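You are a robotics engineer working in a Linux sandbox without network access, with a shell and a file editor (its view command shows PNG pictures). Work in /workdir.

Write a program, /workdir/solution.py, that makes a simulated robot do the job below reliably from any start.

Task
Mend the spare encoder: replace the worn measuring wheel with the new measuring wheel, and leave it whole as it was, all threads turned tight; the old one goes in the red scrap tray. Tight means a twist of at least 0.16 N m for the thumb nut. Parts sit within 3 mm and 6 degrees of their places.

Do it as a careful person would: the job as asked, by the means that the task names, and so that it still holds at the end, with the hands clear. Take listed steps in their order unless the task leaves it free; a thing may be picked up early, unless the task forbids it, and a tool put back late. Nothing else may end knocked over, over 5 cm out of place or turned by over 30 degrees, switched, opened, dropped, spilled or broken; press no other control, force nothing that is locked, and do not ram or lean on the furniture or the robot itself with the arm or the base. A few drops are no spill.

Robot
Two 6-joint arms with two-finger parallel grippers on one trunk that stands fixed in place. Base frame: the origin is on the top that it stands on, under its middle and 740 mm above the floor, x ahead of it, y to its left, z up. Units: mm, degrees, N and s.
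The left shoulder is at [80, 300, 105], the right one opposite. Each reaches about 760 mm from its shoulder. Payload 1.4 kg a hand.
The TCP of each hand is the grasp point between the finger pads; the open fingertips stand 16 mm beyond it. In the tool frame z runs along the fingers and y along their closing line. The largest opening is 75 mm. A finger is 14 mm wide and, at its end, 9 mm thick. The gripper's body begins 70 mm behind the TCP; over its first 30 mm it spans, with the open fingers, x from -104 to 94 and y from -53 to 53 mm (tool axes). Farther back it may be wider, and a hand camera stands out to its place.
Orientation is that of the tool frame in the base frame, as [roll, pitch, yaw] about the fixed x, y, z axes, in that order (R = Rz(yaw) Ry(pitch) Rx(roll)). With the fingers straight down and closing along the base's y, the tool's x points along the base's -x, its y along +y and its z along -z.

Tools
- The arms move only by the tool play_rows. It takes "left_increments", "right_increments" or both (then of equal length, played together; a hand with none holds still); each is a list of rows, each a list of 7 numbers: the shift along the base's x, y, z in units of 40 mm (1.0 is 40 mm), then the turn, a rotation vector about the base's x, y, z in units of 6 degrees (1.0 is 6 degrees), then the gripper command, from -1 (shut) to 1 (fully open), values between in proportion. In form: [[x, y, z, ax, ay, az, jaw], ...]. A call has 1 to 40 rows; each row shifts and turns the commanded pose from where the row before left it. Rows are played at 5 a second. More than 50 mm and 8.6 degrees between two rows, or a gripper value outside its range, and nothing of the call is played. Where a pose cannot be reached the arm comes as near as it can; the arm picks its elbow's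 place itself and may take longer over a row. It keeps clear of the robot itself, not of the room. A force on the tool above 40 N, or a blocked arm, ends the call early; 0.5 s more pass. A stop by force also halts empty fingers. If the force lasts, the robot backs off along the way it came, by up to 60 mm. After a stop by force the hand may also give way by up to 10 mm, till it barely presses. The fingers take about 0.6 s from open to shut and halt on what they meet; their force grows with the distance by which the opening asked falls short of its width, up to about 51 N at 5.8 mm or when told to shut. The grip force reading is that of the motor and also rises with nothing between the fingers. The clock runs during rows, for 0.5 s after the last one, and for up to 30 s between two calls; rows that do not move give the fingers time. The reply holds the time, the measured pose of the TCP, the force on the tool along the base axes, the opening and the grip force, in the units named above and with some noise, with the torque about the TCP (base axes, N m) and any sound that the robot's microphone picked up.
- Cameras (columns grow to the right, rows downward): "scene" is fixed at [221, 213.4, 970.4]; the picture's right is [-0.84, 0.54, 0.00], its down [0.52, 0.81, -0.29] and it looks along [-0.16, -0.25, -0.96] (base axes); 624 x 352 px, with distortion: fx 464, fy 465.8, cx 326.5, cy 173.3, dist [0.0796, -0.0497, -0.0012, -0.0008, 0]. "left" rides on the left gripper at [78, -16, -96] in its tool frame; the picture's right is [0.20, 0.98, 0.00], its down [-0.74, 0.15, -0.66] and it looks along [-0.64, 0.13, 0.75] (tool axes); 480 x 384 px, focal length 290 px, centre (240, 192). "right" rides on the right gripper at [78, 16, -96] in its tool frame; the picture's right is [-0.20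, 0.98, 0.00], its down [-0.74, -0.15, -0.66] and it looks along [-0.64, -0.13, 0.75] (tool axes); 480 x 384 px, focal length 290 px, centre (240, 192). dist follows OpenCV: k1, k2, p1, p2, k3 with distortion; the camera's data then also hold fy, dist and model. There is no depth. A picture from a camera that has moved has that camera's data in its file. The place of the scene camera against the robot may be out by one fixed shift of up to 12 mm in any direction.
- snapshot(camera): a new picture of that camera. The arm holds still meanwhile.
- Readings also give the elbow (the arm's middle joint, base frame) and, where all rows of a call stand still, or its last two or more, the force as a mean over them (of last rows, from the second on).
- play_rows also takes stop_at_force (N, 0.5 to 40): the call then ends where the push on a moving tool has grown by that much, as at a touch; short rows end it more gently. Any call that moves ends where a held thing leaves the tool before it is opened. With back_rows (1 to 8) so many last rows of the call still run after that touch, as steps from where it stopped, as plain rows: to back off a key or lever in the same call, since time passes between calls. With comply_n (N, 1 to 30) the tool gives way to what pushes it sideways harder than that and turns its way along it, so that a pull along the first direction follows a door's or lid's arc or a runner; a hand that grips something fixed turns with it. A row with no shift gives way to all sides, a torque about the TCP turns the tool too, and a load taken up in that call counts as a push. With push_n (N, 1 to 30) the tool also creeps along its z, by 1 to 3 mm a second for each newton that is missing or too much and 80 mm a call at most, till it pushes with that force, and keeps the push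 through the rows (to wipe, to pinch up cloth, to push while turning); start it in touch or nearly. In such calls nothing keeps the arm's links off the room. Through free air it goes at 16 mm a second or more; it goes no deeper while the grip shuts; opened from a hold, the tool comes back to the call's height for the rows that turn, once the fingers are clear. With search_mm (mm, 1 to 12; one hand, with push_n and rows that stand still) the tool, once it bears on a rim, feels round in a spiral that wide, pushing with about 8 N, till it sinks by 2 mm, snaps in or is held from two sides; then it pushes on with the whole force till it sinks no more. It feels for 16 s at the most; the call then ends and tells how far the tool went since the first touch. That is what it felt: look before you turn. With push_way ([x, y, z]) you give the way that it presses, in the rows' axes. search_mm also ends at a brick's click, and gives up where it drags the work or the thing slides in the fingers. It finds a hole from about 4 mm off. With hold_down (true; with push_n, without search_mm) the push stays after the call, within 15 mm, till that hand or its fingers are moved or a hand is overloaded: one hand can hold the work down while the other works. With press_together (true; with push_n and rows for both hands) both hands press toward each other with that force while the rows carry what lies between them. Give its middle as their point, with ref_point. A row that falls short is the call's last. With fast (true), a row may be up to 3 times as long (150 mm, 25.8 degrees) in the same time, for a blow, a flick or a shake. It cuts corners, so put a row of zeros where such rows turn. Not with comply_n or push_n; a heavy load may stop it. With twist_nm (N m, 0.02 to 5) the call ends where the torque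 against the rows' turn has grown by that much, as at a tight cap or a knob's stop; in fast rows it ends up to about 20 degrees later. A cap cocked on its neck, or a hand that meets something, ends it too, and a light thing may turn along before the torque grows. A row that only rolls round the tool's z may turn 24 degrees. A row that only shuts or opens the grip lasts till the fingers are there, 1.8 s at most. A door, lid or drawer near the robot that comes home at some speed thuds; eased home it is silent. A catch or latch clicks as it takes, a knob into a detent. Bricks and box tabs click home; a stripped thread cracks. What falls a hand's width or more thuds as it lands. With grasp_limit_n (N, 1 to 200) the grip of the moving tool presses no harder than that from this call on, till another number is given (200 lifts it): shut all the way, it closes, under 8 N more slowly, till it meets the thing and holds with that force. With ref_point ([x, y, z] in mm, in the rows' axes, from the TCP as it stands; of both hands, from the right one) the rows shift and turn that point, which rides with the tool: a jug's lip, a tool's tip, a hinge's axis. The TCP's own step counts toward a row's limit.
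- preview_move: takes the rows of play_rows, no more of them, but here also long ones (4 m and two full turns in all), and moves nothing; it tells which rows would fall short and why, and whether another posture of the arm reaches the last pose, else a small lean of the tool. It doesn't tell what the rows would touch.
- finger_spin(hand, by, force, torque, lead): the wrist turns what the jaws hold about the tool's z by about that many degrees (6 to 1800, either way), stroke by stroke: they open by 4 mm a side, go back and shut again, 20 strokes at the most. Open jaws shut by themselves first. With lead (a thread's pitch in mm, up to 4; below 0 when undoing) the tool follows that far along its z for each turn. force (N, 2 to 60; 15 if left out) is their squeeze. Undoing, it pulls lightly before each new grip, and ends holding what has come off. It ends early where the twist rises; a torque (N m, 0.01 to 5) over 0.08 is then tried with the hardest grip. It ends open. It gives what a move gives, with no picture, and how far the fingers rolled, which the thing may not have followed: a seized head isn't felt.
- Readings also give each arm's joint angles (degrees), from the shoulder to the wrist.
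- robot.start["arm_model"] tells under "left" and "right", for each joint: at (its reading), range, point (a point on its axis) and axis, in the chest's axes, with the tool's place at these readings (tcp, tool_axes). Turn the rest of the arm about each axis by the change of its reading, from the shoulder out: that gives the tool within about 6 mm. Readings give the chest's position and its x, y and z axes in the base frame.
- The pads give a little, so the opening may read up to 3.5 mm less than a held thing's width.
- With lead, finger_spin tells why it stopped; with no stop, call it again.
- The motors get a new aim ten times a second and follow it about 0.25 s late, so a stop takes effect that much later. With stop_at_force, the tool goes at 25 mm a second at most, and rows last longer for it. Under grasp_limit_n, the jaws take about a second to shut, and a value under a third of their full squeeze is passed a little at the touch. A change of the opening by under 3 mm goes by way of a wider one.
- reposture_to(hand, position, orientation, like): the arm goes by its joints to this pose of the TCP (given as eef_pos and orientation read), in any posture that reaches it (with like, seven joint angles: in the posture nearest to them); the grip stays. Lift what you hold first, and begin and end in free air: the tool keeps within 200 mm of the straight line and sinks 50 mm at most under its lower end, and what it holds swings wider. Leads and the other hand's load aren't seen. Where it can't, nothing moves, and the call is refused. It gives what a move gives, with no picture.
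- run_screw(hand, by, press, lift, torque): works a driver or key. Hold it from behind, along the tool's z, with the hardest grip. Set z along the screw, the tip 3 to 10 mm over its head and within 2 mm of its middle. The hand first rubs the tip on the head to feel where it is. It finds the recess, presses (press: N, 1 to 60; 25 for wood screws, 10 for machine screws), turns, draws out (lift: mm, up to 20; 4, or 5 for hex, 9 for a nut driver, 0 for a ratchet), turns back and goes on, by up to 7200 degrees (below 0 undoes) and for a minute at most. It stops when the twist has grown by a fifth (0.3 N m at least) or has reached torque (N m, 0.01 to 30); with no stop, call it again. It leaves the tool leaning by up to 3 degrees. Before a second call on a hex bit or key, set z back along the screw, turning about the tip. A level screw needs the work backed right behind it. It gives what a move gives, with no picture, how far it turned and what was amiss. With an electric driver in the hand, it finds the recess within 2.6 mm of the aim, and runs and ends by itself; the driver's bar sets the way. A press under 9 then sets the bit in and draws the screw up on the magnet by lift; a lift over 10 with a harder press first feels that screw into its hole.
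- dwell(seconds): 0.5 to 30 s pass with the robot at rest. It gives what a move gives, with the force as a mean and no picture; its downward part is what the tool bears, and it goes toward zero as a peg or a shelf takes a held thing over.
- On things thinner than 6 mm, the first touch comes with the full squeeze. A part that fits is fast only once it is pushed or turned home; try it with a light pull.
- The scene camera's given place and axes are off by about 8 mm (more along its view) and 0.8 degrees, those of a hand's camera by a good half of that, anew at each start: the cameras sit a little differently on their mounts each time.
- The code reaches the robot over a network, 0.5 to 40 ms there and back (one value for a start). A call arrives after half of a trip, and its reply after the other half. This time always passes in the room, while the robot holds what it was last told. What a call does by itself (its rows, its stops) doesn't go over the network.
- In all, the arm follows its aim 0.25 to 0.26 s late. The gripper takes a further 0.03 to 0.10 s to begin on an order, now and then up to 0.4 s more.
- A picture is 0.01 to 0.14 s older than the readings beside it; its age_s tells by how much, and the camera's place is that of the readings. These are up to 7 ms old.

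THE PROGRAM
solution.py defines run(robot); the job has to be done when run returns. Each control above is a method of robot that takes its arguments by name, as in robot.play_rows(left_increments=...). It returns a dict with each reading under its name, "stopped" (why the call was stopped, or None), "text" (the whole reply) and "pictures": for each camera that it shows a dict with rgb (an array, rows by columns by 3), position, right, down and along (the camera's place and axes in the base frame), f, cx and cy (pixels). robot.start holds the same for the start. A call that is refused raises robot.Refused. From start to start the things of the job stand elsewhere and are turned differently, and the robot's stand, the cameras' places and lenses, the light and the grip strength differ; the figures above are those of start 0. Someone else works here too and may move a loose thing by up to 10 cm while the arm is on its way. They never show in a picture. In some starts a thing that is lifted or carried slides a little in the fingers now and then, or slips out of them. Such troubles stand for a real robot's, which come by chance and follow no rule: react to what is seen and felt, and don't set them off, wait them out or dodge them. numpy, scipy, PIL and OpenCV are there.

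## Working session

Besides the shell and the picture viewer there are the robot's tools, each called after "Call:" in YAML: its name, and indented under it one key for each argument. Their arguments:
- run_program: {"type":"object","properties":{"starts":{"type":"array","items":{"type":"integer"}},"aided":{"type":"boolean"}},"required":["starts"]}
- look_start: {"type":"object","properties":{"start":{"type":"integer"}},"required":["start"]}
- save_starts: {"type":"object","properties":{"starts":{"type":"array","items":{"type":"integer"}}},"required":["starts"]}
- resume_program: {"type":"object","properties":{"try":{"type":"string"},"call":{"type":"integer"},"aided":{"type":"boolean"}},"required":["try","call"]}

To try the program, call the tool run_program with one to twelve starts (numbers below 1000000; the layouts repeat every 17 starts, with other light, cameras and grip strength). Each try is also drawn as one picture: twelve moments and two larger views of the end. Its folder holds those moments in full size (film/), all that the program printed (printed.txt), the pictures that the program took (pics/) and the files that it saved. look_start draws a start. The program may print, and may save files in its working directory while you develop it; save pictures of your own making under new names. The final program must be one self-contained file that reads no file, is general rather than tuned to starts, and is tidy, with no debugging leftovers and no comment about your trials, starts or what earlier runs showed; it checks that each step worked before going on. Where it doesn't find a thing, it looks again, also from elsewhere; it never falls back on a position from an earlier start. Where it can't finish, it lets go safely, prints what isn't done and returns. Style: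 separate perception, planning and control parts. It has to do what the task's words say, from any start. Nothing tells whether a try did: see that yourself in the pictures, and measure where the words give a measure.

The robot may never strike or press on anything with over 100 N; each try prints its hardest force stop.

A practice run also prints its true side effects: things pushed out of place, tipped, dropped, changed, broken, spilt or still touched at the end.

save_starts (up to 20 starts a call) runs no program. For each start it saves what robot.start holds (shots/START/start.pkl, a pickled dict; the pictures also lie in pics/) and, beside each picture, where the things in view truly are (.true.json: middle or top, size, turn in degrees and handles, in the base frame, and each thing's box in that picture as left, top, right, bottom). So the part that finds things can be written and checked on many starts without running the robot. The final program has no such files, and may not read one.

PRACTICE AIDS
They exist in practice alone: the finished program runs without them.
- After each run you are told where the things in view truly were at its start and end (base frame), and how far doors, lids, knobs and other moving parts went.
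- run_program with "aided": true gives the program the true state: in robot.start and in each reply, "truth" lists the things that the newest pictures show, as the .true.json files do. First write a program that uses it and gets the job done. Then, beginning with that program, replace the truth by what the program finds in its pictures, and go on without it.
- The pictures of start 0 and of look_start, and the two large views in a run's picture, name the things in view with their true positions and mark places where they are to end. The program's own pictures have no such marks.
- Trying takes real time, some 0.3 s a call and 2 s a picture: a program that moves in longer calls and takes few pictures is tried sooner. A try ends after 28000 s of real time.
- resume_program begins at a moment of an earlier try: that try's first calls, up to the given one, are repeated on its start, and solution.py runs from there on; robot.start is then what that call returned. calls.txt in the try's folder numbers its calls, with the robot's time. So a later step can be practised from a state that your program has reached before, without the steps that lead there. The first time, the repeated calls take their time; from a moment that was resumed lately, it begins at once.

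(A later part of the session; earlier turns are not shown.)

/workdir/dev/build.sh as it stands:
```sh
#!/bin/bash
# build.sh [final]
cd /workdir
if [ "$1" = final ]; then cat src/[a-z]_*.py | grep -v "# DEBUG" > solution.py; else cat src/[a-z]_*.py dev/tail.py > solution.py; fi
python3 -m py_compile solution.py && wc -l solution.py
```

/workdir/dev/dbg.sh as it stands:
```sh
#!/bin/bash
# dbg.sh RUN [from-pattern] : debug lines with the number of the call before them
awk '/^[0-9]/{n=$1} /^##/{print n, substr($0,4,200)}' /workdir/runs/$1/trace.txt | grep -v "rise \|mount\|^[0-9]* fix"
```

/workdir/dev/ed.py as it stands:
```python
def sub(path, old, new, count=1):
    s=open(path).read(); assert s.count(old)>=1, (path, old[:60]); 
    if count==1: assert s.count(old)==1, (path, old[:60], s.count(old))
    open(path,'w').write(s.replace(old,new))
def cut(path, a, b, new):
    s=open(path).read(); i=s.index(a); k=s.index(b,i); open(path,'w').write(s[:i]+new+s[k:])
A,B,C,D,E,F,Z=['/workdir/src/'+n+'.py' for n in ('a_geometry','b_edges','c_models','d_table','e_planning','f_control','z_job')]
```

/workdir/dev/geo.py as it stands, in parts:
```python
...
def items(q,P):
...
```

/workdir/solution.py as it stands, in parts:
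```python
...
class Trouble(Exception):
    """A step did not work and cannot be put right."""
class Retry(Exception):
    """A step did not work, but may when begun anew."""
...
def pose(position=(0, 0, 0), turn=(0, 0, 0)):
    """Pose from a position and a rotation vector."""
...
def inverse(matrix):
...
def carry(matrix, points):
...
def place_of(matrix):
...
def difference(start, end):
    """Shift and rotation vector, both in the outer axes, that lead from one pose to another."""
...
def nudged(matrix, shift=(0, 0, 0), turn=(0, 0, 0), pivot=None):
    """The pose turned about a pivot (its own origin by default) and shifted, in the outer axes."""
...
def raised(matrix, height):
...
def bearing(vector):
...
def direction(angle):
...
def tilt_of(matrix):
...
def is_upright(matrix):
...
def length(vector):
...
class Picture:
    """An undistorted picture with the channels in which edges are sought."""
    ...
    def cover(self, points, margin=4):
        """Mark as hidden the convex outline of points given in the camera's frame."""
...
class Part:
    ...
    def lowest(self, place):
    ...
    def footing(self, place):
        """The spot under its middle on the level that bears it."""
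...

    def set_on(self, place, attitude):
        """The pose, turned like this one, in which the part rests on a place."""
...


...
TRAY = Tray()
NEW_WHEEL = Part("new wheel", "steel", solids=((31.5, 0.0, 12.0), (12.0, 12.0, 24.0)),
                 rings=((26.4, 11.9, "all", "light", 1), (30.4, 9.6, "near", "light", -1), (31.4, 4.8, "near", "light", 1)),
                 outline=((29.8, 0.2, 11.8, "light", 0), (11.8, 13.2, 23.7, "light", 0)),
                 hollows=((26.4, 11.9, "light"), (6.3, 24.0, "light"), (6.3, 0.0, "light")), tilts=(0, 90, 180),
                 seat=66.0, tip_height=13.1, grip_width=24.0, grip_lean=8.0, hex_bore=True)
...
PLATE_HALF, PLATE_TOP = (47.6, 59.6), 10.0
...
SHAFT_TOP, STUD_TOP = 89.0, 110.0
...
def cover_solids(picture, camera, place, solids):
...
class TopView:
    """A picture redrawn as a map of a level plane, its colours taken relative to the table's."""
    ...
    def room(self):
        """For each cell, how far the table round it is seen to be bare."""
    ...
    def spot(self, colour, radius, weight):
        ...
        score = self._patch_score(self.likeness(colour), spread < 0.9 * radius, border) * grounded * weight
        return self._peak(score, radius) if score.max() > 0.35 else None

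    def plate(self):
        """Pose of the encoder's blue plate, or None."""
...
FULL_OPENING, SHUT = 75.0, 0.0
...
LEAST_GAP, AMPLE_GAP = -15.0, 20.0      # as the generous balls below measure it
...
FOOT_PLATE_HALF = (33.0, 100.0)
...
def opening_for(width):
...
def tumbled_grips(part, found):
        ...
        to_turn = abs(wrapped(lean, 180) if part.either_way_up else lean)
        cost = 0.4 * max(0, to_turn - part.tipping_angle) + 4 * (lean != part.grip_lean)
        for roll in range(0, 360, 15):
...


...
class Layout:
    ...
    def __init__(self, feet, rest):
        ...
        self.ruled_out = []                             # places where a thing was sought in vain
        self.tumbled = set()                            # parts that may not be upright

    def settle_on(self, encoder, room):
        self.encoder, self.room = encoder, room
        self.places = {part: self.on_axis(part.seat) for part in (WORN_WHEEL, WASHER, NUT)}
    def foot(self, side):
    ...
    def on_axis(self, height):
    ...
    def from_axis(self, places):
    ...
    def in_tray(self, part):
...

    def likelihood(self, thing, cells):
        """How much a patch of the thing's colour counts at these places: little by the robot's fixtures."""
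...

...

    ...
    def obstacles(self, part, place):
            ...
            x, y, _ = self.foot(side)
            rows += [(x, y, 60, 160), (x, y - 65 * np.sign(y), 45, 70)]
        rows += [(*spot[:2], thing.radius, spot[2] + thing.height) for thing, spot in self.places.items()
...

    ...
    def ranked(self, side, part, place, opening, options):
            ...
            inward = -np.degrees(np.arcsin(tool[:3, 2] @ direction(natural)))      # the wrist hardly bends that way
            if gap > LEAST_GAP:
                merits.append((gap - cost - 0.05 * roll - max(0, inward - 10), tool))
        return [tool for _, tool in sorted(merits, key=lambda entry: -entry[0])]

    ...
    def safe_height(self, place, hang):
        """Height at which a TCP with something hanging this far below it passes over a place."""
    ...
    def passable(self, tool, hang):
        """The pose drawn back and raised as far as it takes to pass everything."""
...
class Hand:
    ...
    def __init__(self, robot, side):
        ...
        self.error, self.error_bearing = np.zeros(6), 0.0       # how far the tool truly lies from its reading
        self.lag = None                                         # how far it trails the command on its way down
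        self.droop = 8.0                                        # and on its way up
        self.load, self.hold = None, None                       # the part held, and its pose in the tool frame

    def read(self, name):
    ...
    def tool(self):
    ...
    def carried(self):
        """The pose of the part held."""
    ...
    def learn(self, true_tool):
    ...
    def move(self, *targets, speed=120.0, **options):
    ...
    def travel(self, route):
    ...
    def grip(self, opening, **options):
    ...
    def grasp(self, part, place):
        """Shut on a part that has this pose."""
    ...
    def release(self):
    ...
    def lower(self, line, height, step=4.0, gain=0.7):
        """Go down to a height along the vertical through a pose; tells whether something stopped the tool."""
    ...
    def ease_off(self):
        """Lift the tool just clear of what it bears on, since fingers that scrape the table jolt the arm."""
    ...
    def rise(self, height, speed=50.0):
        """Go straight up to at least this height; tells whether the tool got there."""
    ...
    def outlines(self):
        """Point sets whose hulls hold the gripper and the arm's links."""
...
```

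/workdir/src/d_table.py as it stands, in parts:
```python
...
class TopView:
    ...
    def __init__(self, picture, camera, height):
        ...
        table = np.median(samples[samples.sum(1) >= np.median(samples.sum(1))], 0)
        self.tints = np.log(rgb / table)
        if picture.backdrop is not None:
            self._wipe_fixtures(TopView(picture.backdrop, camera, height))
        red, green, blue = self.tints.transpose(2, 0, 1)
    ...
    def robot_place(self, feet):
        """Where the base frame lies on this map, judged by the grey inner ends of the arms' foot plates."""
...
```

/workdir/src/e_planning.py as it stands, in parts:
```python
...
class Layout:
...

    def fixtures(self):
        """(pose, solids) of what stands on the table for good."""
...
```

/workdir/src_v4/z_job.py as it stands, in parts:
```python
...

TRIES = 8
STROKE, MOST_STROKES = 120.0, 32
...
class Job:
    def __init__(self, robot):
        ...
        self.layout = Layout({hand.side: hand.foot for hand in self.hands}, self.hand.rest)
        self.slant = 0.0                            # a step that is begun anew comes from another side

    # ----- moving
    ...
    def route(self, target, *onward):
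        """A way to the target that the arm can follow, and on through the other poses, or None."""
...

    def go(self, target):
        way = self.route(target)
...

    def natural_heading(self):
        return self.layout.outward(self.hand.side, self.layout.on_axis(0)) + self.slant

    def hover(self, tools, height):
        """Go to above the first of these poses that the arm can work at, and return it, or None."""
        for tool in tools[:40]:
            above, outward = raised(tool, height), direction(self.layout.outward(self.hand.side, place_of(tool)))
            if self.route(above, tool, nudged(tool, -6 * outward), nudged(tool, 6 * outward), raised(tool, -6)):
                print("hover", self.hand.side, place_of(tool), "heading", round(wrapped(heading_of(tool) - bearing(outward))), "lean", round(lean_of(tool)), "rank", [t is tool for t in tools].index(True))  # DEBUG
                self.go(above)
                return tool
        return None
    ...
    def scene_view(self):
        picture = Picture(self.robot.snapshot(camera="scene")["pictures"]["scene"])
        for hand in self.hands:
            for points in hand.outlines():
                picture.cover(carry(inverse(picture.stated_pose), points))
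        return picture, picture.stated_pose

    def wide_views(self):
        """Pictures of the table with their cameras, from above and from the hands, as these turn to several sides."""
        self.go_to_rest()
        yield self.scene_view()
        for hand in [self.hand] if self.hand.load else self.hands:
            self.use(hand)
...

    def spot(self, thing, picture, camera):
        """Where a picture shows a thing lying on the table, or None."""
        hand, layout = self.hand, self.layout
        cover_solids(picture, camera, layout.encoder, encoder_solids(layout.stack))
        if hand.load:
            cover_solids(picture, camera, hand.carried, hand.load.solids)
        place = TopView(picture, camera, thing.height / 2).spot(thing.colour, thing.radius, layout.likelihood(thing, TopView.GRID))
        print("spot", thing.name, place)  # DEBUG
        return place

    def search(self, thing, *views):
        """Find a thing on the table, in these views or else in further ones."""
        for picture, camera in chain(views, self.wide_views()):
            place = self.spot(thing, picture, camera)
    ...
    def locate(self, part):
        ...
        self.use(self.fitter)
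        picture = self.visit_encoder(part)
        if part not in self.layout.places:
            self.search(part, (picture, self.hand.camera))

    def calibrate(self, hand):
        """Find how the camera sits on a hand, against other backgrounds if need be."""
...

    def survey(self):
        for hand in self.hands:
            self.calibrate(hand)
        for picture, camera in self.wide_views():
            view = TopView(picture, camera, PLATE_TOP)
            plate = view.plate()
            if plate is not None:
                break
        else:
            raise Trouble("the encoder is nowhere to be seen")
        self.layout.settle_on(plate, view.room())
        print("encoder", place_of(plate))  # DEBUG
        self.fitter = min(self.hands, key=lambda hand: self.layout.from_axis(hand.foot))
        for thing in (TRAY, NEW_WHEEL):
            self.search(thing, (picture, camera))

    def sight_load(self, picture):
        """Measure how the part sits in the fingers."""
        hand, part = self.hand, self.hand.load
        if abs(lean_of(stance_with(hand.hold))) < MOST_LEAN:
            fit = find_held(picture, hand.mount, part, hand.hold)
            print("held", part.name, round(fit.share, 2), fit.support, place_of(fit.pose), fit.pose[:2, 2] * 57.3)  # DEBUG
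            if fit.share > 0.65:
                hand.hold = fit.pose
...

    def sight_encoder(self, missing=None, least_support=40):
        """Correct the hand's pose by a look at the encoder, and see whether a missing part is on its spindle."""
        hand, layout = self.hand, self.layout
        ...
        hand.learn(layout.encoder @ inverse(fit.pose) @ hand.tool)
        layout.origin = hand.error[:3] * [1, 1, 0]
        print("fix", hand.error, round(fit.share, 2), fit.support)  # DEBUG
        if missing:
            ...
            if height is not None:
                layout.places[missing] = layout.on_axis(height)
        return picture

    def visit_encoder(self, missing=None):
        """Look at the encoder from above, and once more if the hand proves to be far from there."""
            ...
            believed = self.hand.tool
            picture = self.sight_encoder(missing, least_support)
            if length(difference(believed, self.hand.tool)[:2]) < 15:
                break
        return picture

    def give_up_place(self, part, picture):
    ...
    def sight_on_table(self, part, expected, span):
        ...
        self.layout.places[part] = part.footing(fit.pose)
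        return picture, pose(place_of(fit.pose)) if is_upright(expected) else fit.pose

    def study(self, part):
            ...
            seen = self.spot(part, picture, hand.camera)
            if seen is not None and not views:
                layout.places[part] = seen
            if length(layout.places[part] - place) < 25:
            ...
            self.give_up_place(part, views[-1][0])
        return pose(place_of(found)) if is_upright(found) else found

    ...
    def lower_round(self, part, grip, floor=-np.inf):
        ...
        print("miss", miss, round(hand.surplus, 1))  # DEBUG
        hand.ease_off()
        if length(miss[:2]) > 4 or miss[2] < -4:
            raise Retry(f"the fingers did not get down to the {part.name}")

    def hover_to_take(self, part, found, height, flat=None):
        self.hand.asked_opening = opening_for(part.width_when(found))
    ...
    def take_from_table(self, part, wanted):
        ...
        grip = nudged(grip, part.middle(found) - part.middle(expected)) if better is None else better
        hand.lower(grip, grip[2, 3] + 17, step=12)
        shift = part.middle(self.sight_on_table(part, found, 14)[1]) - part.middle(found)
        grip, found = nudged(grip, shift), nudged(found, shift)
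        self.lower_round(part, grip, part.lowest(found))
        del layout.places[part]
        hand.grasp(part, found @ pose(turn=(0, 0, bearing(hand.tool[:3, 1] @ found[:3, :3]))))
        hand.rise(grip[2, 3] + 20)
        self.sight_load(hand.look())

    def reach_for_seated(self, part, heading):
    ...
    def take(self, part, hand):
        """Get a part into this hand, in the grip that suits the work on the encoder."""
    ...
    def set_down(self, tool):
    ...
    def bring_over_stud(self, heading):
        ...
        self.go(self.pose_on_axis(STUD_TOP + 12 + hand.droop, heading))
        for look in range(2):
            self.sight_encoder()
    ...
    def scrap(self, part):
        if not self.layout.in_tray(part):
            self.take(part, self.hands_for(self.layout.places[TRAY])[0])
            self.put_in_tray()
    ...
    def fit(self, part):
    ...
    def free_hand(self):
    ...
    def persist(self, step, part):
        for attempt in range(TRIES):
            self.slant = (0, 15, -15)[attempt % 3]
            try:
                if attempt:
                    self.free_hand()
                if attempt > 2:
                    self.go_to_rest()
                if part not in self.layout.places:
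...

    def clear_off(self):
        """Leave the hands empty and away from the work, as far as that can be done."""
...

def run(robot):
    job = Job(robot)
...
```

```bash
cd /workdir && cat > /tmp/e3.py <<'EOF'
exec(open('/workdir/dev/ed.py').read())
cut(E,'    def likelihood(self','    def fixtures','''    def likelihood(self, thing, fixtures_show):
        """How much a patch of the thing's colour counts in each cell of a top view: little by the robot's fixtures."""
        def distance(place):
            return np.linalg.norm(cells - place[:2], axis=-1)

        cells = TopView.GRID
        ahead = cells[..., 0] - self.origin[0]
        weight = 1.0 * (ahead > -20) * (ahead < self.front - 40) * (self.from_axis(cells) > 40)
        if fixtures_show:
            weight *= np.interp(distance(self.origin), (45, 70), (0, 1))
            for side in self.feet:
                beyond = np.maximum(np.abs(cells - self.foot(side)[:2]) - FOOT_PLATE_HALF, 0)
                weight *= np.interp(np.linalg.norm(beyond, axis=-1), (0, 22), (0.33, 1))
        if thing is not TRAY:
            for place in self.ruled_out:
                weight *= distance(place) > 20
            for other, place in self.places.items():
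                weight *= other in (TRAY, thing) or distance(place) > max(other.radius, 20)
        return weight

''')
sub(D,'''        self.tints = np.log(rgb / table)
        if picture.backdrop is not None:
''','''        self.tints, self.fixtures_show = np.log(rgb / table), picture.backdrop is None
        if not self.fixtures_show:
''')
sub(D,"if score.max() > 0.35 else None\n\n    def robot","if score.max() > (0.35 if self.fixtures_show else 0.2) else None\n\n    def robot")
sub(E,'''        self.tumbled = set()                            # parts that may not be upright
''','''        self.tumbled = set()                            # parts that may not be upright
        self.laid = set()                               # parts that lie where a hand has set them down
        self.failed_grips = []
''')
sub(E,"rows += [(x, y, 60, 160),","rows += [(x, y, 75, 160),")
sub(E,'''            if gap > LEAST_GAP:
''','''            misses = (difference(tool, failed) for failed in self.failed_grips)
            cost += 12 * sum(length(miss[:3]) < 30 and length(miss[3:]) < 25 for miss in misses)
            if gap > LEAST_GAP:
''')
sub(E,"cost = 0.4 * max(0, to_turn - part.tipping_angle) + 4 * (lean != part.grip_lean)",
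      "cost = 0.4 * max(0, to_turn - (10 if part.either_way_up else part.tipping_angle)) + 4 * (lean != part.grip_lean)")
sub(C,'''    def set_on(self, place, attitude):''','''    def settled(self, found):
        """A measured pose, made exactly level if the part seems to lie on one of its ends."""
        if is_upright(found):
            return pose(place_of(found))
        return self.set_on(self.footing(found), pose(turn=(180, 0, 0))) if tilt_of(found) > 165 else found

    def set_on(self, place, attitude):''')
sub(F,'''        self.load, self.hold = None, None ''','''        self.trail = []                                         # the routes by which it came from its rest
        self.load, self.hold = None, None ''')
sub(F,'''        self.lag = None
        return self.move(*route, speed=150)
''','''        self.lag = None
        self.trail.append(route)
        return self.move(*route, speed=150)
''')
cut(Z,'    def go(self, target):','    def natural_heading','''    def travel(self, way):
        hitch = self.hand.travel(way) if way else "no way found"
        if hitch:
            raise Retry(f"the {self.hand.side} arm did not get through ({hitch})")

    def go(self, target):
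        self.travel(self.route(target))

    def go_to_rest(self):
        hand, rest = self.hand, nudged(self.hand.rest, self.layout.origin)
        if length(place_of(hand.tool) - place_of(rest)) > 30:
            while (way := self.route(rest)) is None and hand.trail:     # the only way out may be the way in
                hand.move(*(self.layout.passable(tool, hand.hang + hand.droop) for tool in reversed(hand.trail.pop())))
            self.travel(way)
        hand.trail.clear()

    def use(self, hand):
        """Put this hand to work, with the other one out of its way."""
        if hand is not self.hand:
            self.go_to_rest()
            self.hand = hand

    def withdraw(self):
        """Rise clear of everything, letting go of whatever is fast."""
        hand = self.hand
        if hand.asked_opening == SHUT and not hand.load:
            hand.grip(opening_for(hand.opening))
        if not hand.rise(self.layout.safe_height(place_of(hand.tool), hand.hang), speed=40) and hand.load:
            if hand.carried[2, 3] < STUD_TOP and self.layout.from_axis(place_of(hand.carried)) < 10:
                hand.move(hand.tool)
                hand.release()
                self.withdraw()

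''')
sub(Z,'''        for tool in tools[:40]:
            above, outward = raised(tool, height), direction(self.layout.outward(self.hand.side, place_of(tool)))
            if self.route(above, tool, nudged(tool, -6 * outward), nudged(tool, 6 * outward), raised(tool, -6)):
''','''        for tool in tools[:30]:
            outward = 6 * direction(self.layout.outward(self.hand.side, place_of(tool)))
            way = self.route(raised(tool, height), tool, nudged(tool, -outward), nudged(tool, outward), raised(tool, -6))
            if way:
''')
sub(Z,"                self.go(above)\n","                self.travel(way)\n")
sub(Z,'''        self.slant = 0.0                            # a step that is begun anew comes from another side
''','''        self.backdrop = None                        # the scene at the start, less all that is loose
        self.attempt = 0                            # how often the present step has failed
''')
sub(Z,'''        return self.layout.outward(self.hand.side, self.layout.on_axis(0)) + self.slant
''','''        """The hand's heading at the encoder; a step that is begun anew comes from another side."""
        return self.layout.outward(self.hand.side, self.layout.on_axis(0)) + (0, 15, -15)[self.attempt % 3]
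''')
sub(Z,'''        for attempt in range(TRIES):
            self.slant = (0, 15, -15)[attempt % 3]
            try:
                if attempt:
                    self.free_hand()
                if attempt > 2:
''','''        for self.attempt in range(TRIES):
            try:
                if self.attempt:
                    self.free_hand()
                if self.attempt > 1:
''')
sub(Z,"TRIES = 8","TRIES = 12")
sub(Z,'''        for hand in self.hands:
            for points in hand.outlines():
                picture.cover(carry(inverse(picture.stated_pose), points))
        return picture, picture.stated_pose

    def wide_views(self):
        """Pictures of the table with their cameras, from above and from the hands, as these turn to several sides."""
        self.go_to_rest()
        yield self.scene_view()
''','''        picture.backdrop = self.backdrop
        for hand in self.hands:
            for points in hand.outlines():
                picture.cover(carry(inverse(picture.stated_pose), points))
        return picture, picture.stated_pose

    def wide_views(self):
        """Pictures of the table with their cameras, from above and from the hands, as these turn to several sides."""
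        self.go_to_rest()
        yield self.scene_view()
''')
cut(Z,'    def spot(self, thing, picture','    def search(self','''    def spot(self, thing, picture, camera):
        """Where a picture shows a thing lying on the table, or None."""
        hand, layout = self.hand, self.layout
        for place, solids in layout.fixtures()[:None if picture.backdrop is None else 1]:
            cover_solids(picture, camera, place, solids)
        if hand.load:
            cover_solids(picture, camera, hand.carried, hand.load.solids)
        view = TopView(picture, camera, thing.height / 2)
        place = view.spot(thing, layout.likelihood(thing, view.fixtures_show))
        print("spot", thing.name, place, round(view.best, 2))  # DEBUG
        return place

''')
sub(Z,'''        picture = self.visit_encoder(part)
        if part not in self.layout.places:
            self.search(part, (picture, self.hand.camera))
''','''        self.visit_encoder(part)
        if part not in self.layout.places:
            self.search(part)
''')
cut(Z,'    def survey(self):','    def sight_load','''    def survey(self):
        layout, first = self.layout, Picture(self.robot.start["pictures"]["scene"])
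        layout.origin = TopView(first, first.stated_pose, 0).robot_place(layout.feet.values())
        for hand in self.hands:
            self.calibrate(hand)
            hand.learn(nudged(hand.reading, layout.origin))
        backdrop, overhead = self.scene_view()
        for picture, camera in self.wide_views():
            view = TopView(picture, camera, PLATE_TOP)
            plate = view.plate()
            if plate is not None:
                break
        else:
            raise Trouble("the encoder is nowhere to be seen")
        layout.settle_on(plate, view.room())
        print("encoder", place_of(plate), layout.origin)  # DEBUG
        self.fitter = min(self.hands, key=lambda hand: layout.from_axis(layout.foot(hand.side)))
        for thing in (TRAY, NEW_WHEEL):
            self.search(thing, (picture, camera))
            cover_solids(backdrop, overhead, pose(layout.places[thing]), [(1.4 * thing.radius, 0, thing.height)])
        self.backdrop = backdrop

''')
sub(Z,'''        layout.origin = hand.error[:3] * [1, 1, 0]
''','')
sub(Z,'''least_support=40):
        """Correct the hand's pose by a look at the encoder, and see whether a missing part is on its spindle."""''','''least_support=40):
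        """Correct the hand's pose by a look at the encoder, and see whether a missing part is on its spindle."""''')
sub(Z,'''                layout.places[missing] = layout.on_axis(height)
        return picture
''','''                layout.places[missing] = layout.on_axis(height)
''')
sub(Z,'''            picture = self.sight_encoder(missing, least_support)
            if length(difference(believed, self.hand.tool)[:2]) < 15:
                break
        return picture
''','''            self.sight_encoder(missing, least_support)
            if length(difference(believed, self.hand.tool)[:2]) < 15:
                break
''')
sub(Z,"return picture, pose(place_of(fit.pose)) if is_upright(expected) else fit.pose","return picture, pose(place_of(fit.pose)) if is_upright(expected) else part.settled(fit.pose)")
sub(Z,"return pose(place_of(found)) if is_upright(found) else found","return part.settled(found)")
sub(Z,"            if seen is not None and not views:\n","            if seen is not None and not views and length((seen - place)[:2]) < 80:\n")
sub(Z,'''        hand.lower(grip, grip[2, 3] + 17, step=12)
''','''        layout.failed_grips.append(grip)
        hand.lower(grip, grip[2, 3] + 17, step=12)
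''')
sub(Z,'''        del layout.places[part]
        hand.grasp(part, found @ pose(turn=(0, 0, bearing(hand.tool[:3, 1] @ found[:3, :3]))))
''','''        del layout.places[part]
        layout.laid.discard(part)
        hand.grasp(part, found @ pose(turn=(0, 0, bearing(hand.tool[:3, 1] @ found[:3, :3]))))
        layout.failed_grips.clear()
''')
sub(Z,'''        hand.ease_off()
        hand.release()
        hand.rise(hand.height + 30)
''','''        hand.ease_off()
        hand.release()
        layout.laid.add(part)
        hand.rise(hand.height + 30)
''')
sub(Z,'''        if not self.layout.in_tray(part):
            self.take(part, self.hands_for''','''        """A part that has fallen into the tray is set down in it properly, if it can be got hold of."""
        if not self.layout.in_tray(part) or (part not in self.layout.laid and self.attempt < 5):
            self.take(part, self.hands_for''')
cut(Z,'    def clear_off(self):','def run(robot)','''    def put_down_here(self):
        hand = self.hand
        if hand.load:
            self.set_down(raised(hand.tool, -hand.load.lowest(hand.carried)))

    def clear_off(self):
        """Leave the hands empty and away from the work, as far as that can be done."""
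        for action in (self.free_hand, self.go_to_rest, self.put_down_here, self.go_to_rest):
            try:
                action()
            except (Retry, Trouble, self.robot.Refused) as reason:
                print(f"The {self.hand.side} hand could not be cleared: {reason}.")


''')
sub(Z,"        for look in range(2):","        for _ in range(2):")
EOF
python3 /tmp/e3.py && grep -n "self.use(" src/z_job.py && dev/build.sh && python3 -m pyflakes solution.py 2>/dev/null | head; python3 --version
```

```text
104:            self.use(hand)
138:        self.use(self.fitter)
285:            self.use(hand)
334:            self.use(hand)
1865 solution.py
Python 3.13.15
```

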